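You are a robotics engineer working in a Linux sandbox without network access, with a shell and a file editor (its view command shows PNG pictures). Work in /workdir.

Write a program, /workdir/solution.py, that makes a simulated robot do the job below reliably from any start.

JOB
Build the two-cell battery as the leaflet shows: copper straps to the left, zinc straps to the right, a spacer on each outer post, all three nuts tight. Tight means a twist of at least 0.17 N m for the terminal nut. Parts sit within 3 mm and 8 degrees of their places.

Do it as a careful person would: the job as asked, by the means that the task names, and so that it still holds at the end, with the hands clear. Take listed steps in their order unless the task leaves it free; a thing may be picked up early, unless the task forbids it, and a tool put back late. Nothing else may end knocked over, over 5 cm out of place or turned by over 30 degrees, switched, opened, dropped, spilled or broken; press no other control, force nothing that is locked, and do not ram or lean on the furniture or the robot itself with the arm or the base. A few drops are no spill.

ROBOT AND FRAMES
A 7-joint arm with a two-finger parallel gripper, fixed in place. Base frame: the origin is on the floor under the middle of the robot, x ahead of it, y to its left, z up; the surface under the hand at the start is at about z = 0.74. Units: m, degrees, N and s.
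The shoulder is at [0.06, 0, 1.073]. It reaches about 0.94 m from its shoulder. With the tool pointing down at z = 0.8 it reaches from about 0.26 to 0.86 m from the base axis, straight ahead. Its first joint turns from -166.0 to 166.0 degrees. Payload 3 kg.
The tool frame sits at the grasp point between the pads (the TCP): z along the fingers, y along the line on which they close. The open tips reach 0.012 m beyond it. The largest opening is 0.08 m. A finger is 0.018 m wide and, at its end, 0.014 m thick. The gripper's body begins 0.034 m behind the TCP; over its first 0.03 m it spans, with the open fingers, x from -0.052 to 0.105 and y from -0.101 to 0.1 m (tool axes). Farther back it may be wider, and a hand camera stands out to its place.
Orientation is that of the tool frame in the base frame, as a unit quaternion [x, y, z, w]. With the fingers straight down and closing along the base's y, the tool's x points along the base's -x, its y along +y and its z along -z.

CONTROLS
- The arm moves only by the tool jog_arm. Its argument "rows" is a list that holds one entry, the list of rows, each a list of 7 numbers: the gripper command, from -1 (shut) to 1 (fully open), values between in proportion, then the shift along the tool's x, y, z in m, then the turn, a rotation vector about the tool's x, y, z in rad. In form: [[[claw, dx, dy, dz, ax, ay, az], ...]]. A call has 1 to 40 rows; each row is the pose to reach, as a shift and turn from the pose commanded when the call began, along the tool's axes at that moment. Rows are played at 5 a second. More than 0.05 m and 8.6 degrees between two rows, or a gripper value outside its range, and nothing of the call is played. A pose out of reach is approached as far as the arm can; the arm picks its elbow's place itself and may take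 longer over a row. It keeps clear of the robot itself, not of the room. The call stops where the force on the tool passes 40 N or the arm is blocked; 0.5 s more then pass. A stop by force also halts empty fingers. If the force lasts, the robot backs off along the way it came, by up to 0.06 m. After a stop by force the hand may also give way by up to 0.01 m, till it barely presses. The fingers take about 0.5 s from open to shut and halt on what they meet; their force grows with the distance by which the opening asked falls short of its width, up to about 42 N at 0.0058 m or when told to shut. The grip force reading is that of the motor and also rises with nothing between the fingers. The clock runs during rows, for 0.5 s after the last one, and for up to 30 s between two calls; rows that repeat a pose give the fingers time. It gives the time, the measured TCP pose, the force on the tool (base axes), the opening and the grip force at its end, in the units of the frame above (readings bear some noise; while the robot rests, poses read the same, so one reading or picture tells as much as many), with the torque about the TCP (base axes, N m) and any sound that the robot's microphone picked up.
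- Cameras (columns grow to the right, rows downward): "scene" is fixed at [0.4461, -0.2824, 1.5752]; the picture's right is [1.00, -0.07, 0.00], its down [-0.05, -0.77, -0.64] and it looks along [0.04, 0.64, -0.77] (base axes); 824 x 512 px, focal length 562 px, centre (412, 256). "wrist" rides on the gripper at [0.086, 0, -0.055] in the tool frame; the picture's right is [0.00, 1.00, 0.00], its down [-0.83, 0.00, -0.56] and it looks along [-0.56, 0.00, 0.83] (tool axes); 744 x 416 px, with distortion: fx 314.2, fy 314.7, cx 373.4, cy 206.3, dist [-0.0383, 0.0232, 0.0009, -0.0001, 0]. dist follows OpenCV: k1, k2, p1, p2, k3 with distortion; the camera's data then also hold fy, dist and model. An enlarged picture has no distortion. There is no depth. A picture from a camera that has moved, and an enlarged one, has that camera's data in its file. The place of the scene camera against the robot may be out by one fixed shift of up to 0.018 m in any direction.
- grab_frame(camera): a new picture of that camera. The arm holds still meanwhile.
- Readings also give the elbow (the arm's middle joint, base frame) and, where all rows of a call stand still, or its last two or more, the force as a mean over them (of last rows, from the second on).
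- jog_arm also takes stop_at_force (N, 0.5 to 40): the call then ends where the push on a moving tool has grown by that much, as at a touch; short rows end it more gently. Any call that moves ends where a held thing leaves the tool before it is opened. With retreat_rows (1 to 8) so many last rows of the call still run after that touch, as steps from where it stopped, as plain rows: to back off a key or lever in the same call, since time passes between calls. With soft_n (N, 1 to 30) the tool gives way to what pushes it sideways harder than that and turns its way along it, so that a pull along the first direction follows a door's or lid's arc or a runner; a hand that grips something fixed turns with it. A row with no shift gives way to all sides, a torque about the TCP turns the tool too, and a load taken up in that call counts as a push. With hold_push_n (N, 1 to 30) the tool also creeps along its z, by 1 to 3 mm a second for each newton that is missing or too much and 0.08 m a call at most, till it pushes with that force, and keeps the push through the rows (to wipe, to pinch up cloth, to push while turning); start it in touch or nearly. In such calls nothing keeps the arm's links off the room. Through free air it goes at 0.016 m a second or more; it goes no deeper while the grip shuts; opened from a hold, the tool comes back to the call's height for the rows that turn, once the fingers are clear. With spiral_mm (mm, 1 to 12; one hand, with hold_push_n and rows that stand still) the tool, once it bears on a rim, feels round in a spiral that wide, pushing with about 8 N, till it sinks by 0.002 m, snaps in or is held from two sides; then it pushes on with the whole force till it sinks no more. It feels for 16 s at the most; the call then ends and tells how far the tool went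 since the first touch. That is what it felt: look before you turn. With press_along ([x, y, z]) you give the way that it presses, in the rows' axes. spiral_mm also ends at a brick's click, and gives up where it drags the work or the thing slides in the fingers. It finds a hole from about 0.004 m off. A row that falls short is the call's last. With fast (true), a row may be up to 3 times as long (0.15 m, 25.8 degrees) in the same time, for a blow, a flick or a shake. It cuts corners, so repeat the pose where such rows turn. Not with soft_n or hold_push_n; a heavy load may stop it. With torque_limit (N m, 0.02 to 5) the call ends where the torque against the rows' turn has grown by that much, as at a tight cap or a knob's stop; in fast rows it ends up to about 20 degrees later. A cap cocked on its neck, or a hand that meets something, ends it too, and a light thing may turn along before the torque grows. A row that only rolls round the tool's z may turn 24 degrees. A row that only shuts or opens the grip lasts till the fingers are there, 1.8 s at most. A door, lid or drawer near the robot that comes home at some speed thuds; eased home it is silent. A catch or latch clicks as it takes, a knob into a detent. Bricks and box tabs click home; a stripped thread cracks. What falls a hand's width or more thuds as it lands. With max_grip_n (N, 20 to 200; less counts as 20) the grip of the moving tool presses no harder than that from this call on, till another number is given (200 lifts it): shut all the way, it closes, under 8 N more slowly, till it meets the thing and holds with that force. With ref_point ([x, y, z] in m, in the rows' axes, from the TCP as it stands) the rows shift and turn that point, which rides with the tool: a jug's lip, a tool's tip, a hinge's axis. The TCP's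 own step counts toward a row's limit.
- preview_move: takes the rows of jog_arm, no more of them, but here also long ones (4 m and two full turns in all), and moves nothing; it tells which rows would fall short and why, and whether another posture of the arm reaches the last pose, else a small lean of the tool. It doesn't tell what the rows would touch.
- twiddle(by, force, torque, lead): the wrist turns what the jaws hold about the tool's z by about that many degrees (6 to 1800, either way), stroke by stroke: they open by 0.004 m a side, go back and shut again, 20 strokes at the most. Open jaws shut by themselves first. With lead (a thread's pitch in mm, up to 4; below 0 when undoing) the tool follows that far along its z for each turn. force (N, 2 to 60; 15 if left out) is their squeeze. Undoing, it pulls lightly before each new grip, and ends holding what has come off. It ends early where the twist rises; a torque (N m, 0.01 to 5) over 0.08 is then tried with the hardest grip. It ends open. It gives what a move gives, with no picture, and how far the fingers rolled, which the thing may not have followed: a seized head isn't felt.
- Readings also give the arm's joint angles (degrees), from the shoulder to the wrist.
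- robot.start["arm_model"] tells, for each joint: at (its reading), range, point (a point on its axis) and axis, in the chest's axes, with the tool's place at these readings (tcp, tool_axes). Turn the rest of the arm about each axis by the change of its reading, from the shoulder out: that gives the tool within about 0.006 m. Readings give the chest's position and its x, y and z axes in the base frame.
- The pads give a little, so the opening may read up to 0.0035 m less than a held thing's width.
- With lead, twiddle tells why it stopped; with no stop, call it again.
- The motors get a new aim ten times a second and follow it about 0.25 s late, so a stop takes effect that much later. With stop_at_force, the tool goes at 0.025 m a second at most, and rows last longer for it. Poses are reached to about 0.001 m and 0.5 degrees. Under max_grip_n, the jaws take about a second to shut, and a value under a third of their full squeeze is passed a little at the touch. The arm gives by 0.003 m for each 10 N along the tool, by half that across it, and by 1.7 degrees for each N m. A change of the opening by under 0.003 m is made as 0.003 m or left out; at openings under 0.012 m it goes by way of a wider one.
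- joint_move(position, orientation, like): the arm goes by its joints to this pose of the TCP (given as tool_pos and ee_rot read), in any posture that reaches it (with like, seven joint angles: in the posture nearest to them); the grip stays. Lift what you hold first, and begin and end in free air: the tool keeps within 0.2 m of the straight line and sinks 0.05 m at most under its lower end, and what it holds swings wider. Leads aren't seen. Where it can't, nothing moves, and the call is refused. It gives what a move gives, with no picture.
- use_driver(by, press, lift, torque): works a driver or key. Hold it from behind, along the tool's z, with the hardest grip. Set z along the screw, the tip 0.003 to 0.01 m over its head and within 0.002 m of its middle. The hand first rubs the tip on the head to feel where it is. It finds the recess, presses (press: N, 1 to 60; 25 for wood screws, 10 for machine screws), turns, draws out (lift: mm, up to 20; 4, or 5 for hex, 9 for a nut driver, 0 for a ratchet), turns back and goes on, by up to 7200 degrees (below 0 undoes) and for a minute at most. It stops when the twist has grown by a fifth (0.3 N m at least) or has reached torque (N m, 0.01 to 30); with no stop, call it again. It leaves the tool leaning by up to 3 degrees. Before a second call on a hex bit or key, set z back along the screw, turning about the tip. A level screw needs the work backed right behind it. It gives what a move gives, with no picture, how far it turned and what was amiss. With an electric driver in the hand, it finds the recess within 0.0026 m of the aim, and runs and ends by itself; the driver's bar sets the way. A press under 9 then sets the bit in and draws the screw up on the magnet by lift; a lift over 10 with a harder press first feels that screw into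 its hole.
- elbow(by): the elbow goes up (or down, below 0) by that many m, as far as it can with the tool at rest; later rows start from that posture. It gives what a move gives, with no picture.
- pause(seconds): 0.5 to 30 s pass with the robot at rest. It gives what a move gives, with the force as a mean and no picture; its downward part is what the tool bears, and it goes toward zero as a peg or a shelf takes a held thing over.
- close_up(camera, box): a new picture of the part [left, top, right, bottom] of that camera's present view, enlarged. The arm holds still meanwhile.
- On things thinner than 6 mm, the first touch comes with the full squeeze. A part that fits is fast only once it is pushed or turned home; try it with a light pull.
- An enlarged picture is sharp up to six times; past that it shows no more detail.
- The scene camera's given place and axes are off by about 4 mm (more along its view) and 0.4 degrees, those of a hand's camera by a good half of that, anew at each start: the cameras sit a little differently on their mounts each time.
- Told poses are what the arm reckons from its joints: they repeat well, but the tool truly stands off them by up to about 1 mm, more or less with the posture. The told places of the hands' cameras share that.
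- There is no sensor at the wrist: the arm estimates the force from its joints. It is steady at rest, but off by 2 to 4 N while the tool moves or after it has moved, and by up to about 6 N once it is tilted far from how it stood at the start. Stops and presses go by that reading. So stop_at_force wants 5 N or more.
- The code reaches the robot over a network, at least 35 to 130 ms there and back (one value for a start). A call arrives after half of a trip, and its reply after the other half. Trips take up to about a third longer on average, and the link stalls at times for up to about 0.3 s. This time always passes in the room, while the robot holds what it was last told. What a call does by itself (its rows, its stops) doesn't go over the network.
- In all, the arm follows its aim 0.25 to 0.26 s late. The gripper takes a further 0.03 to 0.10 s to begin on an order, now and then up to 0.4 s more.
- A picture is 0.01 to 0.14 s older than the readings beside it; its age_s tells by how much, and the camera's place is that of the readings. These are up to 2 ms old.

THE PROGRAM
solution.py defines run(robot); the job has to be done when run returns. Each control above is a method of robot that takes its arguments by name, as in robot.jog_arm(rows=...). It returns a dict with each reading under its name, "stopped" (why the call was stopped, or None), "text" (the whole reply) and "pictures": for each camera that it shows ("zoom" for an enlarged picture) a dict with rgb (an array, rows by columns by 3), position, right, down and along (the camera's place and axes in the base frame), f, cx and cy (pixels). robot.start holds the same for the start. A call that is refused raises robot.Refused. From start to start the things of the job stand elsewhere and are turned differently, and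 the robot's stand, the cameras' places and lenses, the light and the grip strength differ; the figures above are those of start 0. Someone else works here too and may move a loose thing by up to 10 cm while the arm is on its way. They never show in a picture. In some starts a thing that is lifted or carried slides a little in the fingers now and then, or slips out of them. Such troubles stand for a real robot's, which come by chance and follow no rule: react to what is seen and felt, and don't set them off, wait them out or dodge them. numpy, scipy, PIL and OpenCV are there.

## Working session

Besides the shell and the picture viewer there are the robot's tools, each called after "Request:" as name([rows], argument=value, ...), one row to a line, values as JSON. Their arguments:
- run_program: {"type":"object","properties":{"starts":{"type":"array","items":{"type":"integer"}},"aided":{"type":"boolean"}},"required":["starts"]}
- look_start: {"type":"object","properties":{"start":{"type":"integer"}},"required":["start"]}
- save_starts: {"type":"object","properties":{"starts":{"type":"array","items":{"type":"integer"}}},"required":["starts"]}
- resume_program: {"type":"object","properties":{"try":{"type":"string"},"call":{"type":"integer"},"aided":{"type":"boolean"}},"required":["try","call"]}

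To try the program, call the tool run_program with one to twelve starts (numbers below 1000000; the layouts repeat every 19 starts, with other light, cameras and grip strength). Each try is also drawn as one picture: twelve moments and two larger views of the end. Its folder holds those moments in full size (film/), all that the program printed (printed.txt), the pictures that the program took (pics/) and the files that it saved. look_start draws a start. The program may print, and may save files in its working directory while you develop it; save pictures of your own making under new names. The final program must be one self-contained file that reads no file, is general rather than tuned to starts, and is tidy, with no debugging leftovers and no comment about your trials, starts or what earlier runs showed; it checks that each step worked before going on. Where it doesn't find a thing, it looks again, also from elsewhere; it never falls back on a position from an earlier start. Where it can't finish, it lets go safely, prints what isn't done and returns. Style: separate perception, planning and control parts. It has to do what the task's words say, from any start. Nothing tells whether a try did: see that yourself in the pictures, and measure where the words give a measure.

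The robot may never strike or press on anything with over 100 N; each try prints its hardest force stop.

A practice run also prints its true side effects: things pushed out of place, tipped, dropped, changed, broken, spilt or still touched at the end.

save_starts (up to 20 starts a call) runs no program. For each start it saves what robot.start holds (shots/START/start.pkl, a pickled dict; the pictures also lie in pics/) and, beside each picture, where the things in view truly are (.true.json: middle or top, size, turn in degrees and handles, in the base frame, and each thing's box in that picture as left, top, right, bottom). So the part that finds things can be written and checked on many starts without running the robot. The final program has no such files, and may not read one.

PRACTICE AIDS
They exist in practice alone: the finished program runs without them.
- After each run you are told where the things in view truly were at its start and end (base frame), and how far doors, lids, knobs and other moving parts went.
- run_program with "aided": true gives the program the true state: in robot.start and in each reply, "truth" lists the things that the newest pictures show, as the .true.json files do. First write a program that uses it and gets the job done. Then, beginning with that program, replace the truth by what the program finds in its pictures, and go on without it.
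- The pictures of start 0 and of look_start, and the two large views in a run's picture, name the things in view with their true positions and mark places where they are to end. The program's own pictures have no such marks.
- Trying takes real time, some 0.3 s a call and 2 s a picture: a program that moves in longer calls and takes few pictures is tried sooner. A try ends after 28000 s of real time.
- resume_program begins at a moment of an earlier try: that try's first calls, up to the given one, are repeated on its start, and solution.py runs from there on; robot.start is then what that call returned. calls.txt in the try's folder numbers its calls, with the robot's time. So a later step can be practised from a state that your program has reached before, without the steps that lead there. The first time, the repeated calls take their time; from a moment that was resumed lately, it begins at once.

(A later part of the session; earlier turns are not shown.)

```bash
cd /workdir; cat dev/src/40_planning.py dev/src/45_grasps.py
```

```text
# ======================================================================================
# Planning: reach, clearance, routes, places to look from
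# ======================================================================================

SHOULDER = np.array([0.06, 0.0, 1.073])
ARM_STRETCH, WRIST_OFFSET, WRIST_TO_TOOL = 0.719, 0.088, 0.207
ROLL_MIDDLE, ROLL_RANGE, WRIST_BEND = 45.0, 152.0, 130.0
MOST_TILT = 56.0
WIDEST = 0.08
PAD_HALF, PAD_BACK, PAD_TIP = 0.009, -0.008, 0.012
CAMERA_MOUNT = pose((0.086, 0.0, -0.055), turn(EY, -34.2) @ turn(UP, 90.0))
FIELD_OF_VIEW = np.array([1.1, 0.62])
CARRY_Z = TABLE_Z + 0.14
BACK_OFF = 0.055

HAND = [Box("hand", (-0.022, -0.102, -0.060), (0.022, 0.102, -0.034)),
        Box("hand", (-0.031, -0.102, -0.105), (0.031, 0.102, -0.060)),
        Box("hand", (-0.052, -0.018, -0.090), (-0.022, 0.018, -0.044)),
        Box("hand", (0.070, -0.017, -0.110), (0.107, 0.017, -0.048)),
        Box("hand", (0.022, -0.017, -0.110), (0.070, 0.017, -0.075))]
WRIST = Tube("hand", 0.058, -0.26, -0.105)
HAND_POINTS = np.concatenate([box.hull(0.011) for box in HAND] + [WRIST.hull(0.02)])


def fingers(shut, wide):
    """Boxes that hold the fingers at all openings from shut to wide."""
    boxes = []
    for half, inner, outer, back, front in ((PAD_HALF, 0.0, 0.0145, PAD_BACK, PAD_TIP),
                                            (0.0100, 0.004, 0.022, -0.020, PAD_BACK),
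                                            (0.0110, 0.006, 0.028, -0.036, -0.020)):
        near, far = shut / 2 + inner, wide / 2 + outer
        boxes += [Box("hand", (-half, near, back), (half, far, front)),
                  Box("hand", (-half, -far, back), (half, -near, front))]
    return boxes


@cache
def finger_points(shut, wide, step):
    return np.concatenate([box.hull(step) for box in fingers(shut, wide)])


def hand_rotation(yaw, pitch=0.0):
    """Fingers down, camera looking along yaw; pitch swings the fingers that way too."""
    return turn(UP, yaw) @ turn(EY, -np.asarray(pitch, float)) @ np.diag([-1.0, 1.0, -1.0])


def azimuth(point):
    return bearing(point - SHOULDER)


def backed_off(T, distance=BACK_OFF):
    return T @ pose((0.0, 0.0, -distance))


def swing_and_yaw(T):
    """The hand's swing away from straight down, and its yaw within the wrist's range."""
    z = T[..., :3, 2]
    swing = unit(np.cross(z, UP)) * np.arccos(np.clip(-z[..., 2:], -1.0, 1.0))
    level = Rotation.from_rotvec(-swing).as_matrix() @ T[..., :3, :3]
    return swing, wrap(bearing(-level[..., 0]), azimuth(T[..., :3, 3]) + ROLL_MIDDLE)


def posture(T):
    """For a stack of tool poses: the arm's spare reach, the wrist's roll and the hand's tilt.

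    A wrist that is bent far back needs some bend in the elbow too, which costs reach.
    """
    z, place = T[:, :3, 2], T[:, :3, 3]
    flange = place - WRIST_TO_TOOL * z - SHOULDER
    axial = (flange * z).sum(axis=1)
    radial = np.linalg.norm(flange - axial[:, None] * z, axis=1) - WRIST_OFFSET
    bend = np.maximum(np.arctan2(radial, axial) - np.radians(WRIST_BEND), 0.0)
    spare = ARM_STRETCH - np.hypot(axial, radial) - bend ** 2 / 2.3
    roll = np.abs(swing_and_yaw(T)[1] - azimuth(place) - ROLL_MIDDLE)
    return spare, roll, 180.0 - lean(T)


def strain(T):
    """How far tool poses are past the limits for planning. Up to 1, the arm still gets there."""
    spare, roll, tilt = posture(T)
    wrist = span(apply(T, -WRIST_TO_TOOL * UP), SHOULDER)
    return np.max([(0.002 - spare) / 0.003, (roll - ROLL_RANGE) / 8.0, (tilt - MOST_TILT) / 10.0,
                   (0.25 - span(T[:, :3, 3], SHOULDER)) / 0.03,
                   np.minimum((0.33 - wrist) / 0.05, (tilt - 35.0) / 10.0)], axis=0)


def posture_cost(T, steady=False):
    """How awkward a stack of tool poses is for the arm; infinite if out of reach.

    Where the hand has to be steady, its tilt counts double.
    """
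    spare, roll, tilt = posture(T)
    cost = ((1 + steady) * (tilt / 35.0) ** 2 + 2.0 * np.maximum(1.0 - spare / 0.02, 0.0) ** 2
            + 0.2 * (roll / ROLL_RANGE) ** 2 + np.maximum(roll - 135.0, 0.0) / 15.0)
    return np.where(strain(T) > 0.0, np.inf, cost)


def crowding(T, ground, shut, wide):
    """How tight it is for the hand at a stack of poses; infinite if it would hit."""
    tips = finger_points(shut, wide, 0.005)
    tight_tips = ground.headroom(T, tips) < [0.0002, 0.001, 0.0015, 0.0015, 0.0015]
    tight_body = ground.headroom(T, HAND_POINTS) < [0.0, 0.002, 0.005, 0.009, 0.014]
    cost = tight_tips @ [0.0, 1.0, 0.3, 0.1, 0.0] + tight_body @ [0.0, 0.0, 1.0, 0.4, 0.15]
    for barred in ground.barred:
        cost[(span(T[:, :3, 3], barred[:3, 3]) < 0.02) & (separation(T, barred)[1] < 20.0)] = np.inf
    return np.where(tight_tips[:, 0] | tight_body[:, 1], np.inf, cost)


def blend(start, goal, shares, turns):
    """Poses between two, with separate progress for the place and for the rotation."""
    (swing0, yaw0), (swing1, yaw1) = swing_and_yaw(start), swing_and_yaw(goal)
    swing = Rotation.from_rotvec(swing0 + np.outer(turns, swing1 - swing0)).as_matrix()
    place = start[:3, 3] + np.outer(shares, goal[:3, 3] - start[:3, 3])
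    return pose(place, swing @ hand_rotation(yaw0 + turns * (yaw1 - yaw0)))


def route(start, goal, scene, load=np.zeros((0, 3))):
    """Legs that go up, across and down, clear of all things. None if there is no way."""
    ground = Ground(scene, walls=TABLE_Z)
    points = np.concatenate([HAND_POINTS, finger_points(0.0, WIDEST, 0.01), load])
    s = np.linspace(0.0, 1.0, 61)
    detour = apply(scene.table, (0.15, 0.0, 0.0)) - (start[:3, 3] + goal[:3, 3]) / 2
    ways = []
    turning = (0.0, 1.0), (0.0, 0.5), (0.5, 1.0), (0.3, 0.7)
    for bow, (begin, end) in itertools.product((0.0, 0.5, 1.0), turning):
        path = blend(start, goal, s, np.clip((s - begin) / (end - begin), 0.0, 1.0))
        path = shifted(path, bow * np.outer(np.sin(np.pi * s), detour * [1, 1, 0]))
        swept = apply(path, points)
        over_parts = CARRY_Z - swept[..., 2].min(axis=1)
        over_ground = 0.012 - ground.headroom(path, points)[:, 2]
        need = path[:, 2, 3] + np.maximum(over_parts, over_ground)
        need = np.minimum(np.maximum.accumulate(need), np.maximum.accumulate(need[::-1])[::-1])
        path[:, 2, 3] = np.maximum(need, path[:, 2, 3])
        beyond = scene.overhang(swept).max(axis=1)
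        beyond = beyond.max() - max(beyond[0], beyond[-1], -0.004)
        strained = max(strain(path).max() - max(strain(start[None])[0], 0.0), 0.0)
        if beyond < 0.005 and strained < 1.0:
            ways.append((path[:, 2, 3].max() + 0.05 * (bow + strained), len(ways), path))
            if over_ground.max() < over_parts.max() + 0.02 and not strained:
                break
    if not ways:
        return None
    path = min(ways)[2]
    return [np.array([start, path[0]]), path, np.array([path[-1], goal])]


def vantage(point, distance, ground, yaw=None, slant=15.0):
    """A free tool pose from which the camera looks at the point, near that yaw and slant."""
    yaw = azimuth(point) if yaw is None else yaw
    turns, slants = grid(np.arange(-180.0, 180.0, 15.0), np.arange(0.0, 61.0, 7.5)).T
    eye = hand_rotation(yaw + turns, slants - 34.2) @ CAMERA_MOUNT[:3, :3]
    T = pose(point - distance * eye[..., 2], eye) @ invert(CAMERA_MOUNT)
    cost = 0.3 * posture_cost(T) + np.abs(turns) / 40.0 + np.abs(slants - slant) / 10.0
    points = np.concatenate([HAND_POINTS, finger_points(0.0, WIDEST, 0.01)])
    cost[ground.headroom(T, points)[:, -1] < 0.02] = np.inf
    return T[cost.argmin()] if np.isfinite(cost.min()) else None


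# ======================================================================================
# Planning: where the parts belong, and how to hold them
# ======================================================================================

@dataclass
class Seat:
    """A part's place in the base's frame.

    Post is the x of the stud that it goes over, early how far above its place it is let go,
    and depth how far it goes down from where the stud or hole begins.
    """
    name: str
    shape: Shape
    pose: np.ndarray
    post: float = None
    early: float = 0.0
    depth: float = 0.0

    def __post_init__(self):
        if self.post is not None:
            lug = self.shape.lug
            self.depth = STUD_TOP - self.pose[2, 3] - self.early - (lug.low if lug else 0.0)


SOCKET = Seat("hole in the block", ROD, pose(), depth=BLOCK.body.high[2] - SOCKET_FLOOR)


def leaflet_steps():
    """The seats, in the leaflet's order. A nut's seat is the start of its thread."""
    cells = (("left", -POST_PITCH / 2), ("right", POST_PITCH / 2))
    posts = (("left", -POST_PITCH), ("middle", 0.0), ("right", POST_PITCH))
    floor, layer = BASE_TOP + JAR.body.floor, SPACER.body.high

    def in_cells(shape, z, strap=0, depth=0.0):
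        facing = turn(UP, 90.0 - 90.0 * strap)
        return [Seat(f"{side} {shape.name}", shape, pose((x, 0.0, z), facing),
                     x + strap * STRAP_REACH if strap else None, depth=depth) for side, x in cells]

    def on_posts(shape, heights, early=0.0):
        return [Seat(f"{side} {shape.name}", shape, pose((x, 0.0, FLANGE_TOP + z)), x, early)
                for (side, x), z in zip(posts, heights) if z is not None]

    return [*in_cells(JAR, BASE_TOP, depth=SEAT_TOP - BASE_TOP),
            *in_cells(SLEEVE, floor, strap=-1),
            *in_cells(POT, floor),
            *on_posts(SPACER, (layer, None, 0.0), early=0.004),
            *in_cells(ROD, floor + POT.body.floor, strap=1),
            *on_posts(NUT, [2 * layer + THREAD] * 3)]


FINGER_GAP = 0.005
TURNS = pose(rotation=turn(UP, np.arange(0.0, 360.0, 15.0)))
DETOUR_COST = 6.0
PUSH = 0.035


@dataclass
class Transfer:
    """Takes a part to a target pose, on a seat or not. Grip is the tool's pose on the part."""
    part: Thing
    grip: np.ndarray = None
    target: np.ndarray = None
    cost: float = np.inf
    seat: Seat = None


def openings(shape):
    """The jaws' opening on the part, and just clear of it."""
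    return 2 * shape.body.radius, min(2 * (shape.body.radius + FINGER_GAP), WIDEST)


@cache
def grips(shape):
    """Tool poses that hold a part across its body, and their costs, the best first."""
    body, tilts = shape.body, np.r_[10, 20, 30, 38, 45, 52, 60, 90, 128, 135, 142, 160]
    pitch, depth, offset = grid(np.r_[0, tilts, -tilts, 180],
                                np.array([3.5, 5.5, 8, 10.5, 13, 18, 26, 36, 48]) / 1000,
                                np.array([0, 3, -3, 6, -6, 8.5, -8.5]) / 1000).T
    sin, cos = np.abs(heading(90.0 - pitch)[:, :2].T)
    inset = depth - PAD_HALF * sin - (PAD_TIP - PAD_BACK) / 2 * cos
    z = np.where(np.abs(pitch) <= 90, body.high - inset, body.low + inset)
    tools = backed_off(pose(np.column_stack([offset, 0 * z, z]), hand_rotation(0.0, pitch)),
                       (PAD_TIP + PAD_BACK) / 2)
    line = apply(invert(tools), grid([-0.0012, 0.0012], [0.0], steps(body.low, body.high, 0.0005)))
    on_pad = (np.abs(line[..., 0]) < PAD_HALF) & (line[..., 2] > PAD_BACK) & (
        line[..., 2] < PAD_TIP - 0.001)
    height = body.high - body.low
    held = on_pad.reshape(len(tools), 2, -1).mean(axis=2).min(axis=1) * height / min(height, 0.017)
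    cost = (6.0 * np.maximum(1.0 - held, 0.0) ** 2 + 80.0 * np.abs(offset) + 10.0 * depth
            + 0.4 * (pitch % 180 != 0))
    return [(tools[k], cost[k]) for k in np.argsort(cost) if held[k] > 0.35]


def fouls_hand(shape, tools):
    """Which of a stack of grips have some of the part in the way of the hand."""
    shut, wide = openings(shape)
    points = apply(invert(tools), shape.hull)
    in_way = np.zeros(points.shape[:2], bool)
    for box in HAND + fingers(shut + 0.0025, wide):
        beside = (points[..., :2] < np.subtract(box.low[:2], 0.001)) | (
            points[..., :2] > np.add(box.high[:2], 0.001))
        in_way |= ~beside.any(axis=2) & (points[..., 2] < box.high[2] + 0.0005)
    return in_way.any(axis=1)


def blindness(shape, tools):
    """The cost of a stack of grips from which the camera sees little of the part's lug."""
    marks = np.concatenate([shape.lug.ring(radius, z, 6)[0] for radius, z in (
        (shape.lug.radius, shape.lug.high), (0.003, shape.lug.low - 0.012))])
    in_hand, eye = apply(invert(tools), marks), CAMERA_MOUNT[:3, 3]
    seen = apply(invert(CAMERA_MOUNT), in_hand)
    hidden = (np.abs(seen[..., :2]) > seen[..., 2:] * FIELD_OF_VIEW).any(axis=2)
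    points = in_hand.reshape(-1, 3)
    for box in fingers(*[openings(shape)[0]] * 2):
        hidden |= box.blocks(points, unit(eye - points)).reshape(hidden.shape)
    askew = wrap(bearing(apply(tools, eye)))
    return np.where(hidden.mean(axis=1) > 0.5, np.inf, 5.0 * hidden.mean(axis=1) + (askew / 90) ** 2)


def hand_cost(tools, shape, ground, cost):
    """Adds how tight it is to come to a stack of tool poses and to leave them."""
    above = backed_off(tools).reshape(-1, 4, 4)
    above[:, 2, 3] = np.maximum(above[:, 2, 3], CARRY_Z + 0.03)
    cost = np.where(strain(above).reshape(cost.shape) > 0.5, np.inf, cost)
    for distance, weight in ((0.0, 1.0), (0.02, 0.2), (BACK_OFF, 0.2)):
        open_ = np.isfinite(cost)
        if open_.any():
            back = backed_off(tools[open_], distance)
            cost[open_] += weight * crowding(back, ground, *openings(shape))
    return cost


def levelled(T):
    """The turn about a part's axis after which its y axis is level."""
    return pose(rotation=turn(UP, bearing(T[2, :3]) if lean(T) > 5 else 0.0))


def plan_transfer(part, targets, ground, costs=0.0, threaded=False):
    """The best way to take a part to one of the targets, which may have costs of their own.

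    A round part may end turned about its axis. A lug to be threaded has to be in sight.
    """
    shape, best = part.shape, Transfer(part)
    turns = levelled(part.pose) @ TURNS
    for grip, flaw in grips(shape):
        if flaw >= best.cost:
            break
        holds = turns @ grip
        take = flaw + posture_cost(part.pose @ holds)
        holds, take = holds[take < best.cost], take[take < best.cost]
        if not len(holds):
            continue
        kinds = grip[None] if shape.round else holds
        ends = targets @ kinds[:, None]
        put = costs + posture_cost(ends.reshape(-1, 4, 4), steady=True).reshape(len(kinds), -1)
        take[take + put.min(axis=1) >= best.cost] = np.inf
        if np.isinf(take).all():
            continue
        take += np.where(fouls_hand(shape, kinds), np.inf, 0.0)
        take += blindness(shape, holds) if threaded else 0.0
        take = hand_cost(part.pose @ holds, shape, ground, take)
        put[(take.min() if shape.round else take[:, None]) + put >= best.cost] = np.inf
        total = take[:, None] + hand_cost(ends, shape, ground, put)
        k, j = np.unravel_index(total.argmin(), total.shape)
        if total[k, j] < best.cost:
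            target = ends[0 if shape.round else k, j] @ invert(holds[k])
            best = Transfer(part, holds[k], target, total[k, j])
    return best


def free_spot(scene, ground):
    """The most open place on the table that is within easy reach."""
    depth, half = scene.table_size / [1, 2]
    spots = apply(scene.table, grid(steps(0.09, depth - 0.15, 0.02),
                                    steps(0.15 - half, half - 0.15, 0.02), [TABLE_Z]))
    radii = np.arange(0.0, 0.15, 0.01)
    around = (heading(np.arange(0.0, 360.0, 10.0))[:, None] * radii[:, None])
    heights = ground.height(spots[:, None, None] + around, level=2) - TABLE_Z
    room = np.where(heights > 0.002, radii + 0.5 * np.maximum(0.06 - heights, 0.0), 0.15)
    room = np.where((heights[..., :5] > 0.002).any(axis=(1, 2)), -1.0, room.min(axis=(1, 2)))
    return spots[np.argmax(room - np.maximum(np.abs(span(spots, SHOULDER) - 0.55) - 0.1, 0.0))]


def resting_on(spot, shape, stances):
    """Poses of a part that is set down on a spot in some stances, turned any way."""
    hull = shape.hull @ np.swapaxes(stances, 1, 2)
    foot = np.column_stack([(stances @ shape.middle)[:, :2], hull[..., 2].min(axis=1)])
    return (pose(spot) @ TURNS @ pose(-foot, stances)[:, None]).reshape(-1, 4, 4)


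def raising_cost(shape, places, ground):
    """How hard it would be to stand a part up from each of the places where it lies."""
    top, yaw = apply(places, shape.body.high * UP) + 0.012 * UP, bearing(places[:, :3, 2])
    tools = pose(top, hand_rotation(yaw, -45.0)), pose(top, hand_rotation(yaw + 180.0, 45.0))
    return np.min([hand_cost(T, shape, ground, posture_cost(T)) for T in tools], axis=0)


def parking_places(shape, spot, scene, ground):
    """Poses in which a part can be left for later, and what that costs later on.

    A rod stands safely only in a hole of its block.
    """
    tilts = (90.0, 105.0) if shape is NUT else (90.0,)
    lying = resting_on(spot, shape, np.concatenate([lying_stances(shape, t) for t in tilts]))
    if shape is ROD:
        standing = (np.reshape(scene.free_sockets(), (-1, 1, 4, 4)) @ TURNS).reshape(-1, 4, 4)
        points = shape.hull[shape.hull[:, 2] > SOCKET.depth + 0.005]
    else:
        standing, points = resting_on(spot, shape, turn(EY, [0.0, 12.0, -12.0])), shape.hull
    places = np.r_[standing, lying]
    costs = np.r_[lean(standing) / 3.0,
                  2 * DETOUR_COST + (lean(lying) - 90.0) / 3.0 + raising_cost(shape, lying, ground)]
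    room = np.r_[ground.headroom(standing, points), ground.headroom(lying, shape.hull)][:, 2]
    return places, np.where(room < -0.001, np.inf, costs + DETOUR_COST)


def plan_parking(part, scene, ignored=()):
    """The best way to set a part down in the open, unless it rests there like that already."""
    ground = Ground(scene, [part])
    spot = free_spot(scene, ground)
    places, costs = parking_places(part.shape, spot, scene, ground)
    if span(apply(part.pose, part.shape.middle), spot) < 0.03:
        alike = places[:, :3, 2] @ part.pose[:3, 2] > 0.8
        costs[alike | (lean(places) > lean(part.pose) + 10.0)] = np.inf
    usable = np.isfinite(costs)
    if not usable.any():
        return Transfer(part)
    return plan_transfer(part, places[usable], Ground(scene, [part, *ignored]), costs[usable])


def plan_set_down(load, scene):
    """Where a part can be set down as the hand holds it now, with the least fall."""
    ground = Ground(scene)
    places, costs = parking_places(load.shape, free_spot(scene, ground), scene, ground)
    tools = places @ invert(load.pose)
    hand = np.r_[HAND_POINTS, finger_points(*openings(load.shape), 0.005)]
    fall = np.maximum(-ground.headroom(tools, hand)[:, 1], 0.0)
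    best = np.argmin(posture_cost(tools) + np.minimum(costs, 50.0) + 500.0 * fall)
    return shifted(places[best], fall[best] * UP)


def plan_part(part, seat, base, scene, ignored):
    """The best way to take a part to a seat, or to a place from where that is easier."""
    target, threaded = shifted(base @ seat.pose, seat.early * UP), part.shape.lug is not None
    direct = plan_transfer(part, target[None] if threaded else target @ TURNS,
                           Ground(scene, [part, *ignored]), threaded=threaded)
    direct.seat = seat
    if direct.cost < DETOUR_COST + 2.0:
        return direct
    return min(direct, plan_parking(part, scene, ignored), key=lambda transfer: transfer.cost)


def hinders(thing, transfer, scene):
    """Whether a thing is in the way of the hand or the part, at either end of a transfer."""
    ground, shape = Ground(replace(scene, things=[thing]), walls=TABLE_Z), transfer.part.shape
    places = np.array([transfer.part.pose, transfer.target])
    return bool(np.isinf(hand_cost(places @ transfer.grip, shape, ground, np.zeros(2))).any()
                or (ground.headroom(places, shape.skin)[:, 1] < -0.003).any())


def plan_step(seat, base, scene, clearing=False):
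    """The next transfer toward filling a seat, or None if there is none.

    A part that lies on the base goes first, and so does another that is in the way. With
    clearing, parts that only hinder the hand are put aside too, if that is easily done.
    """
    loose = [thing for shape in PARTS for thing in scene.loose(shape)]
    options = [plan_part(part, seat, base, scene, loose if clearing else [])
               for part in scene.loose(seat.shape)]
    options = [option for option in options if np.isfinite(option.cost)]
    for option in sorted(options, key=lambda o: (not on_base(o.part, base), o.cost)):
        for thing in loose:
            if thing is not option.part and hinders(thing, option, scene):
                aside = plan_parking(thing, scene)
                if aside.cost < (2 * DETOUR_COST if clearing else np.inf):
                    return aside
        if not clearing:
            return option
    return None


def hemmed_in(part, ways, scene, ground):
    """For each way to push a part: how much is in its path, and how far from the open it ends."""
    hull = apply(part.pose, part.shape.hull)
    paths = hull + ways[:, None, None] * steps(0.2 * PUSH, 1.4 * PUSH, 0.01)[:, None, None]
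    blocked = ground.maps[ground.cells(paths)] > hull[:, 2].min() + 0.003
    end = hull.mean(axis=0) + 2 * PUSH * ways
    on_table = apply(invert(scene.table), end)[:, 0] > 0.04
    cost = blocked.mean(axis=(1, 2)) @ [40.0, 20.0, 10.0, 10.0, 10.0]
    return np.where(on_table, cost + 25.0 * span(end, free_spot(scene, ground)), np.inf)


def plan_push(part, scene):
    """The two poses between which the shut fingertips push a part toward the open, or None."""
    ground, body = Ground(scene, [part]), apply(part.pose, part.shape.body.hull(0.003))
    middle, angles = apply(part.pose, part.shape.middle), np.arange(0.0, 360.0, 15.0)
    k, gap, side, pitch = grid(np.arange(len(angles)), steps(-0.008, 0.016, 0.004),
                               [0.0, 90.0, 180.0, 270.0], [0.0, 25.0, 45.0]).T
    angle = angles[k.astype(int)]
    behind = ((middle - body) @ heading(angle).T).max(axis=0) + PAD_HALF
    start, halfway, end = (
        backed_off(pose(middle + heading(angle) * (along - behind)[:, None],
                        hand_rotation(angle + side, pitch)), PAD_TIP)
        for along in (-gap, PUSH / 2, PUSH))
    lift = np.zeros(len(start))
    for tools, below in ((start, Ground(scene)), (halfway, ground), (end, ground)):
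        lift = np.max([lift, 0.001 - below.headroom(tools, finger_points(0.0, 0.0, 0.005))[:, 0],
                       0.004 - below.headroom(tools, HAND_POINTS)[:, 1]], axis=0)
    start, end = (shifted(tools, np.outer(lift, UP)) for tools in (start, end))
    share = lift / (body[:, 2].max() - middle[2])
    cost = (hemmed_in(part, heading(angles), scene, ground)[k.astype(int)] + 3.0 * share
            + posture_cost(start) + posture_cost(end) - 20.0 * gap)
    best = np.argmin(np.where(share < 0.72, cost, np.inf))
    return (start[best], end[best]) if share[best] < 0.72 and np.isfinite(cost[best]) else None


def plan_sounding(jar, scene):
    """The tool's pose that has the shut fingertips just inside a standing jar."""
    tools = pose(apply(jar.pose, (JAR.body.high + PAD_TIP - 0.006) * UP), hand_rotation(0.0)) @ TURNS
    return tools[np.argmin(posture_cost(tools) + crowding(tools, Ground(scene, [jar]), 0.0, 0.0))]


def plan_twiddle(foot):
    """The upright grip on a nut on its stud, with the wrist wound back for long strokes."""
    return pose(foot + (NUT.body.high + PAD_TIP - 0.009) * UP,
                hand_rotation(azimuth(foot) + ROLL_MIDDLE + ROLL_RANGE / 2))


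def on_base(part, base):
    return bool((BASE.body.distance(apply(invert(base) @ part.pose, part.shape.hull) * [1, 1, 0])
                 < 0.001).any())


def sits(part, seat, base):
    """Whether a part is on its seat, well within what the job allows."""
    if part.shape is not seat.shape:
        return False
    off = invert(base @ seat.pose) @ part.pose
    play = part.shape.lug is None and seat.post is not None
    aside = span(apply(off, [np.zeros(3), 2 * part.shape.middle]), 0.0).max()
    low = -THREAD if part.shape is NUT else 0.0
    yaw = bearing(off[:3, 0]) if part.shape.lug else 0.0
    return bool(aside < (0.003 if play else 0.0023) and low - 0.003 < off[2, 3] < 0.003
                and lean(off) < 6.0 and abs(yaw) < 5.0)
```

```bash
cd /workdir; cat dev/src/50_arm.py dev/src/60_lookout.py; cat dev/harness.py dev/stub.py
```

```text
# ======================================================================================
# Control: the arm and its camera
# ======================================================================================

TOUCH, GRIP, WRENCH_GRIP, FIRM_GRIP = 8.0, 22.0, 32.0, 60.0


class Setback(Exception):
    """A step went wrong in a way that a new look and another try may mend."""


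class Stuck(Exception):
    """The job cannot go on."""


def paced(leg, stride):
    """Poses along a leg, a row apart, that start and end gently."""
    distance, angle = separation(leg[:-1], leg[1:])
    effort = np.r_[0.0, np.cumsum(np.maximum(distance / stride, angle / 7.0) + 1e-9)]
    if effort[-1] < 0.002:
        return leg[:0]
    count = int(np.ceil(effort[-1]))
    pace = np.ones(1) if effort[-1] < 0.3 else np.r_[0.3, 0.7, np.ones(count - 1), 0.7, 0.3]
    marks = np.minimum(np.cumsum(pace) / pace.sum(), 1.0) * effort[-1]
    place = np.column_stack([np.interp(marks, effort, leg[:, k, 3]) for k in range(3)])
    return pose(place, Slerp(effort, Rotation.from_matrix(leg[:, :3, :3]))(marks).as_matrix())


class Arm:
    """Moves the tool through poses in the base frame, and takes pictures.

    Tool is the measured pose and load the held part, in the tool's frame. Aim stands for the
    commanded pose; it is drawn toward the measured one, so that errors do not add up.
    """

    def __init__(self, robot):
        self.robot = robot
        self.camera = Camera()
        self.note(robot.start)
        self.aim = self.tool
        self.opening = WIDEST
        self.load = None
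        lens = robot.start["pictures"]["wrist"]
        self.lens = lens["f"], np.array([lens["cx"], lens["cy"]])
        self.picture_size = np.array(lens["rgb"].shape[1::-1])

    def note(self, reply):
        self.tool = pose(reply["tool_pos"], Rotation.from_quat(reply["ee_rot"]).as_matrix())
        self.width = reply["width"]
        self.wrist = reply["joint angles"][-1]
        self.squeeze = reply["grip_force"]
        return reply["stopped"] or ""

    def rows(self, poses):
        relative = invert(self.aim) @ poses
        claw = np.full(len(poses), np.clip(2.0 * self.opening / WIDEST - 1.0, -1.0, 1.0))
        turns = Rotation.from_matrix(relative[:, :3, :3]).as_rotvec()
        return [np.column_stack([claw, relative[:, :3, 3], turns]).tolist()]

    def holding(self, place, lift=0.0):
        """The tool's pose that has the load at a place, or that much above it."""
        return shifted(place, lift * UP) @ invert(self.load.pose)

    def has_lowered(self, place):
        return self.tool[2, 3] - self.holding(place)[2, 3] < 0.0025

    def play(self, poses, **options):
        """Plays poses as rows. Gives the reason if the arm stopped on the way."""
        while len(poses):
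            count = np.argmax(np.r_[separation(self.aim, poses[:40])[1] > 120.0, True])
            batch, poses, width = poses[:count], poses[count:], self.width
            stopped = self.note(self.robot.jog_arm(rows=self.rows(batch), **options))
            distance, angle = separation(self.tool, batch[-1])
            astray = distance > 0.002 or angle > 1.5
            self.aim = self.tool if stopped or astray else midway(batch[-1], self.tool)
            if self.load and ("left the tool" in stopped or self.width < 0.001):
                self.load = None
                raise Setback("the part slipped out of the fingers")
            if self.load and abs(self.width - width) > 0.003:
                raise Setback("the part has turned in the fingers")
            if stopped or distance > 0.01 or angle > 5.0:
                return stopped or "the pose was not reached"
        return None

    def move(self, goal, stride=0.03, **options):
        return self.play(paced(np.array([self.aim, goal]), stride), **options)

    def feel(self, goal):
        """Moves slowly, and stops at a touch."""
        return self.move(goal, stride=0.005, stop_at_force=TOUCH)

    def creep(self, goal):
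        """Moves so slowly that a touch stays light."""
        return self.move(goal, stride=0.001, stop_at_force=TOUCH)

    def hover(self, goal):
        """Trims the pose till the tool is at the goal as nearly as it can be."""
        for _ in range(2):
            distance, angle = separation(self.tool, goal)
            if distance + 0.0005 * angle > 0.0006:
                self.play(np.r_[paced(np.array([self.aim, goal]), 0.01), goal[None]])

    def grope(self):
        """Presses the load down lightly, and feels round for the way in."""
        self.play(np.array([self.aim] * 10), hold_push_n=5.0, spiral_mm=3.0,
                  press_along=(-UP @ self.aim[:3, :3]).tolist())
        self.aim = self.tool

    def follow(self, legs):
        up, across, down = legs
        rows = np.concatenate([paced(up, 0.02), paced(across, 0.035), paced(down, 0.025)])
        return self.play(rows)

    def open(self, opening):
        self.opening, self.load = opening, None
        self.play(self.aim[None])

    def shut(self, force):
        self.opening = 0.0
        self.play(self.aim[None], max_grip_n=force)

    def twiddle(self, angle, torque):
        """Runs a nut along its thread. Tells whether the twist rose to the torque."""
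        lead = float(1000 * np.sign(angle) * THREAD_LEAD)
        stopped = self.note(self.robot.twiddle(by=angle, force=15.0, torque=torque, lead=lead))
        self.aim = self.tool
        self.open(openings(NUT)[1])
        return "twist" in stopped

    def wrench(self):
        """Turns a nut on with a hard grip, till the fingers slide round it.

        A weaker hand slides sooner and gains less with each stroke, so it takes more of them.
        """
        rolls = self.aim @ pose(rotation=turn(UP, steps(0.0, 200.0, 8.0)))
        for done in itertools.count(1):
            self.shut(WRENCH_GRIP)
            strokes = 5 if self.squeeze > WRENCH_GRIP - 2.0 else 12
            stopped = self.play(rolls)
            self.open(openings(NUT)[1])
            if stopped or self.play(rolls[::-1]):
                raise Setback("the hand met something while it turned the nut")
            if done >= strokes:
                return

    def wind_to(self, wrist):
        """Rolls the tool till the last joint has that angle."""
        rolls = pose(rotation=turn(UP, np.linspace(0.0, wrist - self.wrist, 9)))
        self.play(paced(self.aim @ rolls, 0.01))

    def look(self, points=None):
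        """A picture that is enlarged to hold the given points, or else the whole view."""
        low, high = np.zeros(2), self.picture_size
        if points is not None:
            local = apply(invert(self.tool @ CAMERA_MOUNT), points)
            uv = local[:, :2] / np.maximum(local[:, 2:], 0.01) * self.lens[0] + self.lens[1]
            uv = np.clip(uv, 0, self.picture_size)
            size = np.clip(np.ptp(uv, axis=0) + 40, self.picture_size / 6, self.picture_size)
            low = np.clip((uv.min(axis=0) + uv.max(axis=0) - size) / 2, 0, high - size)
            high = low + size
        reply = self.robot.close_up(camera="wrist", box=[float(v) for v in (*low, *high)])
        corners = [grid(*zip(np.add(box.low, -0.0007), np.add(box.high, 0.0007)))
                   for box in fingers(self.width, self.width)]
        return View(reply["pictures"]["zoom"], self.camera, [apply(self.tool, c) for c in corners])


# ======================================================================================
# Control: keeping track of the scene
# ======================================================================================

KIT = {BLOCK: 1, BOARD: 1, SLEEVE: 2, POT: 2, ROD: 2, NUT: 3, SPACER: 2, JAR: 2}


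class Lookout:
    """Moves the camera about and keeps the scene up to date.

    Mirages are the places where a close look did not find the thing that was thought there.
    """

    def __init__(self, arm):
        self.arm = arm
        self.scene = None
        self.base = None
        self.mirages = []

    def travel(self, goal):
        load = self.arm.load
        points = apply(load.pose, load.shape.hull) if load else np.zeros((0, 3))
        legs = route(self.arm.aim, goal, self.scene, points)
        stopped = self.arm.follow(legs) if legs else "there is no clear way"
        if stopped:
            self.scene.barred.append(goal)
            raise Setback(f"the arm did not get there: {stopped}")

    def views_of(self, points, distance, yaws):
        """Whole views of some points, from those sides that the arm can get to."""
        ground, views = Ground(self.scene), []
        self.arm.opening = WIDEST
        for point, yaw in zip(points, yaws):
            goal = vantage(point, distance, ground, yaw)
            if goal is not None:
                with suppress(Setback):
                    self.travel(goal)
                    views.append(self.arm.look())
        return views

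    def sweep(self, turned=0.0):
        """Views that together show all of the table that the arm can reach."""
        table, side = self.scene.table, 0.27 * self.scene.table_size[1]
        points = [(x, y * side, TABLE_Z + 0.02) for x, y in (
            (0.15, -1), (0.15, 0), (0.15, 1), (0.38, 1), (0.38, 0), (0.38, -1))]
        return self.views_of(apply(table, points), 0.36, [bearing(table[:3, 0]) + turned] * 6)

    def overview(self, direction):
        """From high up: the table, the light's colour and the leaflet."""
        high = pose(SHOULDER + 0.42 * heading(direction) + 0.18 * UP, hand_rotation(direction, -8))
        shares = np.linspace(0.0, 1.0, 20)
        self.arm.play(paced(blend(self.arm.aim, high, shares, shares), 0.04))
        view = self.arm.look()
        self.arm.camera.cast = np.median(view.tint[blue_pixels(view)], axis=0)
        scene = find_table([view])
        leaflet = scene and scene.table_size.min() > 0.5 and find_leaflet([view], scene)
        if leaflet:
            scene.things.append(leaflet)
            self.scene = scene

    def find_base(self, views):
        """Finds the base, and looks at it from three sides to calibrate the camera."""
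        fits = search(BASE, views, self.scene, count=3)
        if not fits:
            return []
        base, more = Thing(BASE, fits[0].pose, settled=True), []
        self.scene.things.append(base)
        middle = base.pose[:3, 3]
        for turned in (-85.0, 0.0, 85.0):
            with suppress(Setback):
                self.travel(pose(middle + 0.23 * UP, hand_rotation(azimuth(middle) + turned)))
                more.append(self.arm.look())
        base.pose = calibrate(self.arm.camera, base.pose, more)
        if base.pose is None:
            self.scene.things.remove(base)
        else:
            self.base = base
        return more

    def missing(self):
        return {shape: count - len(self.scene.all(shape)) for shape, count in KIT.items()
                if count > len(self.scene.all(shape))}

    def review(self, views, anyhow, near=None):
        """Drops what the views show to be gone, and searches them for what is missing."""
        scene = self.scene
        for thing in [t for t in scene.things if t.shape in KIT and not t.settled]:
            fit = locate(thing.shape, thing.pose, views, scene.besides(thing))
            if fit.seen > 0.6 and fit.quality < FAIR:
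                scene.things.remove(thing)
            elif fit.seen > 0.6:
                thing.pose = fit.pose
        for shape, count in self.missing().items():
            for fit in search(shape, views, scene, near, anyhow, 2 * count + 2):
                refuted = fit.quality < 0.65 and any(
                    span(fit.pose[:3, 3], place) < 0.01 for place in self.mirages)
                if count and not refuted and not clashes(shape, fit.pose[None], scene)[0]:
                    scene.things.append(Thing(shape, fit.pose))
                    count -= 1

    def survey(self):
        """Finds the table, the base and all the parts."""
        table = find_table([View(self.arm.robot.start["pictures"]["scene"], Camera())])
        middle = apply(table.table, table.table_size[0] / 2 * EX) if table else self.arm.aim[:3, 3]
        for turned in (0.0, -15.0, 15.0, -40.0, 40.0):
            if not self.scene:
                self.overview(azimuth(middle) + turned)
        if not self.scene:
            raise Stuck("the table and the leaflet are not to be seen")
        self.take_stock(anyhow=False)
        if not self.base:
            raise Stuck("the base is not to be seen")

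    def take_stock(self, anyhow=True):
        """Looks over the whole table, from other sides too while something is missing."""
        for turned in (0.0, 70.0, -60.0):
            views = self.sweep(turned)
            if views and not self.base:
                views += self.find_base(views)
            if views and self.base:
                self.review(views, anyhow or turned != 0.0)
                if not self.missing():
                    return

    def look_around(self, point, hunch=None):
        """After trouble at some point: looks there, and all over if that isn't enough.

        The hunch is a part on its seat, where a lost one may have come to rest.
        """
        point = np.r_[point[:2], TABLE_Z + 0.03]
        views = self.views_of([point] * 2, 0.3, azimuth(point) + np.array([-30.0, 60.0]))
        if views:
            self.review(views, anyhow=True, near=(point, 0.22))
        if hunch and hunch.shape in self.missing() and span(point, hunch.pose[:3, 3]) < 0.04:
            fit = locate(hunch.shape, hunch.pose, views, self.scene.besides())
            if fit.quality > FAIR + 0.1 and fit.seen > 0.3:
                self.scene.things.append(Thing(hunch.shape, fit.pose))
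        if self.missing():
            self.take_stock()

    def inspect(self, thing):
        """Takes a close look at a thing from where the hand is; it may be the wrong way up."""
        shape, others = thing.shape, self.scene.besides(thing)
        view = self.arm.look(apply(thing.pose, shape.hull))
        fit = locate(shape, thing.pose, [view], others)
        if shape in (POT, NUT):
            fit = right_way_up(shape, fit, [view], others, bias=1.25)
        if fit.quality < FAIR or fit.seen < 0.1:
            self.scene.things.remove(thing)
            self.mirages.append(thing.pose[:3, 3])
            raise Setback(f"the {thing.shape.name} is not where it should be")
        thing.pose = fit.pose

    def examine(self, thing, turned=0.0):
        """Goes to a thing and inspects it."""
        middle = apply(thing.pose, thing.shape.middle)
        goal = vantage(middle, 0.2, Ground(self.scene), azimuth(middle) + turned)
        if goal is None:
            raise Setback(f"the {thing.shape.name} cannot be looked at")
        self.arm.opening = WIDEST
        self.travel(goal)
        self.inspect(thing)

    def reconsider(self, shape, turned):
        """Looks anew at the loose parts of a kind, and all over if some thing is missing."""
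        for thing in self.scene.loose(shape):
            with suppress(Setback):
                self.examine(thing, turned)
        if self.missing():
            self.take_stock()

    def inspect_load(self, post=None):
        """Finds how the part sits in the fingers. Gives how far the post is off its place."""
        arm, load = self.arm, self.arm.load
        points = apply(arm.tool @ load.pose, load.shape.hull)
        if post is not None:
            points = np.r_[points, apply(post, POST.hull[POST.hull[:, 2] > FLANGE_TOP + 0.004])]
        view = arm.look(points)
        fit = locate_held(load.shape, arm.tool, load.pose, view, self.scene.besides())
        hold = invert(arm.tool) @ fit.pose
        if fit.quality < FAIR or separation(invert(hold), invert(load.pose))[0] > 0.011:
            raise Setback("the part is not where it was gripped")
        load.pose = hold
        if post is None:
            return np.zeros(3)
        return locate_post(post, view, [*self.scene.besides(self.base), (load.shape, fit.pose)])


"""Development wrapper: logs calls, saves views, logs fits against the truth."""
import sys,time,pickle,cv2,numpy as np,os,resource,traceback
sys.path.insert(0,'/workdir/dev')
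cv2.setNumThreads(1)
np.set_printoptions(precision=4,suppress=True,linewidth=200)
OUT=sys.stdout
DROP={}; MOCK=None; TILT=0
class Spy:
    def __init__(s,robot): s.r=robot; s.start=robot.start; s.Refused=robot.Refused; s.n=0; s.last=robot.start; s.truth=robot.start.get('truth'); s.t=robot.start['t']; s.armed=False; s.rng=np.random.default_rng(int(abs(sum(robot.start['joint angles']))*10)+int(robot.start['pictures']['wrist']['f']*100))
    def __getattr__(s,name):
        f=getattr(s.r,name)
        def call(**kw):
            if name=='jog_arm' and s.armed and len(kw)==1 and len(kw['rows'][0])>8:
                s.armed=False; rows=kw['rows'][0]; w=s.last['width']
                far=np.linalg.norm(np.array(rows)[:,1:4],axis=1)
                k=int(np.argmax(far>min(s.rng.choice([.05,.06,.07,.08] if TILT else [.03,.05,.07,.09,.11,.12]),far.max()-1e-6)))
                k=min(k,len(rows)-4); claw=min(1,2*(w+.012)/.08-1)
                print('INJECT at',far[k].round(3))
                if TILT:
                    from scipy.spatial.transform import Rotation as R
                    x=rows[k]; R0=R.from_rotvec(x[4:])
                    tl=[[x[0]]+x[1:4]+(R0*R.from_rotvec([0,np.radians(a),0])).as_rotvec().tolist() for a in np.arange(1,5)*TILT/4]
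                    r=f(rows=[rows[:k+1]+tl+[[claw]+tl[-1][1:]]*4+[[-1]+tl[-1][1:]]*3]); s.n+=1; s.last=r
                else: r=f(rows=[rows[:k]+[[claw]+x[1:] for x in rows[k:k+3]]+[[-1]+rows[k+2][1:]]*3]); s.n+=1; s.last=r
                r=dict(r); r['stopped']='the held thing left the tool'; return r
            r=f(**kw); s.n+=1
            if 'tool_pos' in r: s.last=r
            if r.get('truth'): s.truth=r['truth']
            if name not in('close_up','preview_move'):
                o={k:v for k,v in kw.items() if k!='rows'}
                extra={k:v for k,v in r.items() if k not in STD}
                o.pop('press_along',0)
                print('#%d %s n=%d %s t=%.0f p=%s F=%s M=%.2f g=%.0f w=%.4f j=%s %s %s'%(s.n,name[:3],len(kw.get('rows',[[]])[0]),o or '',r['t'],r['tool_pos'],r['wrist_force'],r['moment'][2],r['grip_force'],r['width'],[round(j) for j in r['joint angles']],'STOP '+r['stopped'] if r['stopped'] else '',extra or ''))
            return r
        return call
STD={'stopped','text','t','tool_pos','ee_rot','wrist_force','moment','width','grip_force','joint angles','elbow','chest position','chest axes','pictures','truth','scene','wrist','mean force',"joints allow a turn about the tool's z of"}
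TN={'jar':'battery jar','copper sleeve':'copper sleeve','porous pot':'porous pot','zinc rod':'zinc rod','spacer':'spacer washer','nut':'terminal nut','parts board':'parts board','rod block':'rod block','leaflet':'leaflet'}
def mm(v): return '['+' '.join('%.1f'%(1000*x) for x in v)+']'
def setup(M,robot):
    sys.stdout=open('log.txt','w',buffering=1)
    spy=Spy(robot); look=M.Arm.look; count=[0]
    def logged(self,points=None):
        v=look(self,points); v.name='v%03d'%count[0]; count[0]+=1
        cv2.imwrite(v.name+'.png',v.rgb[:,:,::-1],[cv2.IMWRITE_PNG_COMPRESSION,1])
        pickle.dump(dict(position=v.told[:3,3],right=v.told[:3,0],down=v.told[:3,1],along=v.told[:3,2],f=v.f,cx=v.centre[0]+.5,cy=v.centre[1]+.5,tp=self.tool[:3,3],tR=self.tool[:3,:3],w=self.width,truth=spy.truth,seat=self.camera.seat,cast=self.camera.cast),open(v.name+'.pkl','wb'))
        print('#%d look %s f=%.0f'%(spy.n,v.name,v.f)); return v
    M.Arm.look=logged
    def versus(shape,T):
        c=[t for t in spy.truth or [] if t['name']==TN.get(shape.name)]
        if not c: return ''
        P=M.apply(T,shape.hull); mid=(P.min(0)+P.max(0))/2
        if shape.lug and M.lean(T)<10: mid=M.apply(T,(shape.hull.min(0)+shape.hull.max(0))/2)
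        t=min(c,key=lambda t:np.linalg.norm(mid-t['centre']))
        s='TRUTH d=%s tilt %s'%(mm(mid-t['centre']),t['tilt'])
        if shape.lug: s+=' dyaw %.1f'%M.wrap(M.bearing(T[:3,0])-t['yaw']-(180 if shape is M.SLEEVE else 0))
        return s
    depth=[0]; fits=[]
    def traced(name):
        f=getattr(M,name)
        def g(*a,**k):
            depth[0]+=1
            try: r=f(*a,**k)
            finally: depth[0]-=1
            if depth[0]==0:
                shape=a[0]
                if name=='search':
                    print('  search',shape.name,'anyhow' if len(a)>4 and a[4] else '',' | '.join('q%.2f s%.1f %s l%.0f %s'%(x.quality,x.seen,x.pose[:3,3].round(3),M.lean(x.pose),versus(shape,x.pose)) for x in r[:5]))
                elif name!='calibrate':
                    guess,views=(a[1]@a[2],[a[3]]) if name=='locate_held' else (a[1],a[2])
                    d=M.invert(guess)@r.pose
                    fits.append((name,shape.name,[v.name for v in views],guess,r.pose,r.quality,r.seen,[(s.name,T) for s,T in (k.get('others') or (a[-1] if name!='fit_shape' else []))]))
                    pickle.dump(fits,open('fits.pkl','wb'))
                    print('  %s %s q%.2f s%.2f moved %s rot %s lean %.1f %s'%(name,shape.name,r.quality,r.seen,mm(M.apply(r.pose,shape.middle)-M.apply(guess,shape.middle)),np.degrees(M.Rotation.from_matrix(d[:3,:3]).as_rotvec()).round(1),M.lean(r.pose),versus(shape,r.pose)))
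            return r
        setattr(M,name,g)
    for n in('search','locate','locate_held','fit_shape','calibrate'): traced(n)
    choose=M.Builder.choose
    def chosen(self,seat):
        sc=self.scene
        pickle.dump(dict(table=sc.table,size=sc.table_size,things=[(t.shape.name,t.pose) for t in sc.things],settled=[t.settled for t in sc.things],sockets=sc.sockets,seat=self.arm.camera.seat,cast=self.arm.camera.cast),open('scene.pkl' if not os.path.exists('scene.pkl') else 'scene_%d.pkl'%spy.n,'wb'))
        out=t=choose(self,seat); direct=t.seat is seat; a,b=t.part.pose@t.grip,t.target@t.grip
        print('== %s %s cost %.1f depth %.4f off %.4f tilt %.0f/%.0f roll %.0f/%.0f r %.2f at %s  [%s]'%(seat.name,'direct' if direct else 'STAGE %s %.0f>%.0f'%(t.part.shape.name,M.lean(t.part.pose),M.lean(t.target)),t.cost,t.part.shape.body.high-t.grip[2,3]+.012,M.span(t.grip[:3,3],0),180-M.lean(a),180-M.lean(b),*[M.swing_and_yaw(x)[1]-M.azimuth(x[:3,3]) for x in (a,b)],M.span(a[:3,3],M.SHOULDER),t.part.pose[:3,3].round(3),usage()))
        return out
    M.Builder.choose=chosen
    push=M.Builder.push
    def pushed(self,part):
        print('== %s PUSH'%self.todo[0].name,part.pose[:3,3].round(3),'lean %.0f'%M.lean(part.pose)); return push(self,part)
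    M.Builder.push=pushed
    sits=M.sits
    def sat(part,seat,base):
        r=sits(part,seat,base); off=M.invert(base@seat.pose)@part.pose
        if sys._getframe(1).f_code.co_name!='fill': return r
        print('  SITS' if r else '  NOT SEATED',seat.name,mm(off[:3,3]),'lean %.1f yaw %.1f'%(M.lean(off),M.bearing(off[:3,0]) if part.shape.lug else 0)); return r
    M.sits=sat
    pick=M.Builder.pick; done=set()
    def picked(self,transfer):
        pick(self,transfer); seat=self.todo[0].name
        if seat not in done and spy.rng.random()<DROP.get(transfer.part.shape.name,0): spy.armed=True
        done.add(seat)
    M.Builder.pick=picked
    if MOCK:
        tighten=M.Builder.tighten
        M.Builder.tighten=lambda self,nut,seat: tighten(self,nut,seat) if seat.name in MOCK else True
    def say(*a):
        print('!!',*a); print(*a,file=OUT)
    M.print=say
    return spy
T0=time.time()
def usage():
    u=resource.getrusage(resource.RUSAGE_SELF); return 'real %.0f cpu %.0f s %.0f MB'%(time.time()-T0,u.ru_utime+u.ru_stime,u.ru_maxrss/1024)
def run(M,robot):
    spy=setup(M,robot)
    try: M.run(spy)
    except Exception:
        traceback.print_exc(file=sys.stdout); raise
    finally: print('END',usage()); print(usage(),'sim',spy.last['t'],file=OUT)
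import sys; sys.path.insert(0,'/workdir/dev')
import harness, main
harness.DROP={}
harness.MOCK=None
def run(robot): harness.run(main,robot)
```

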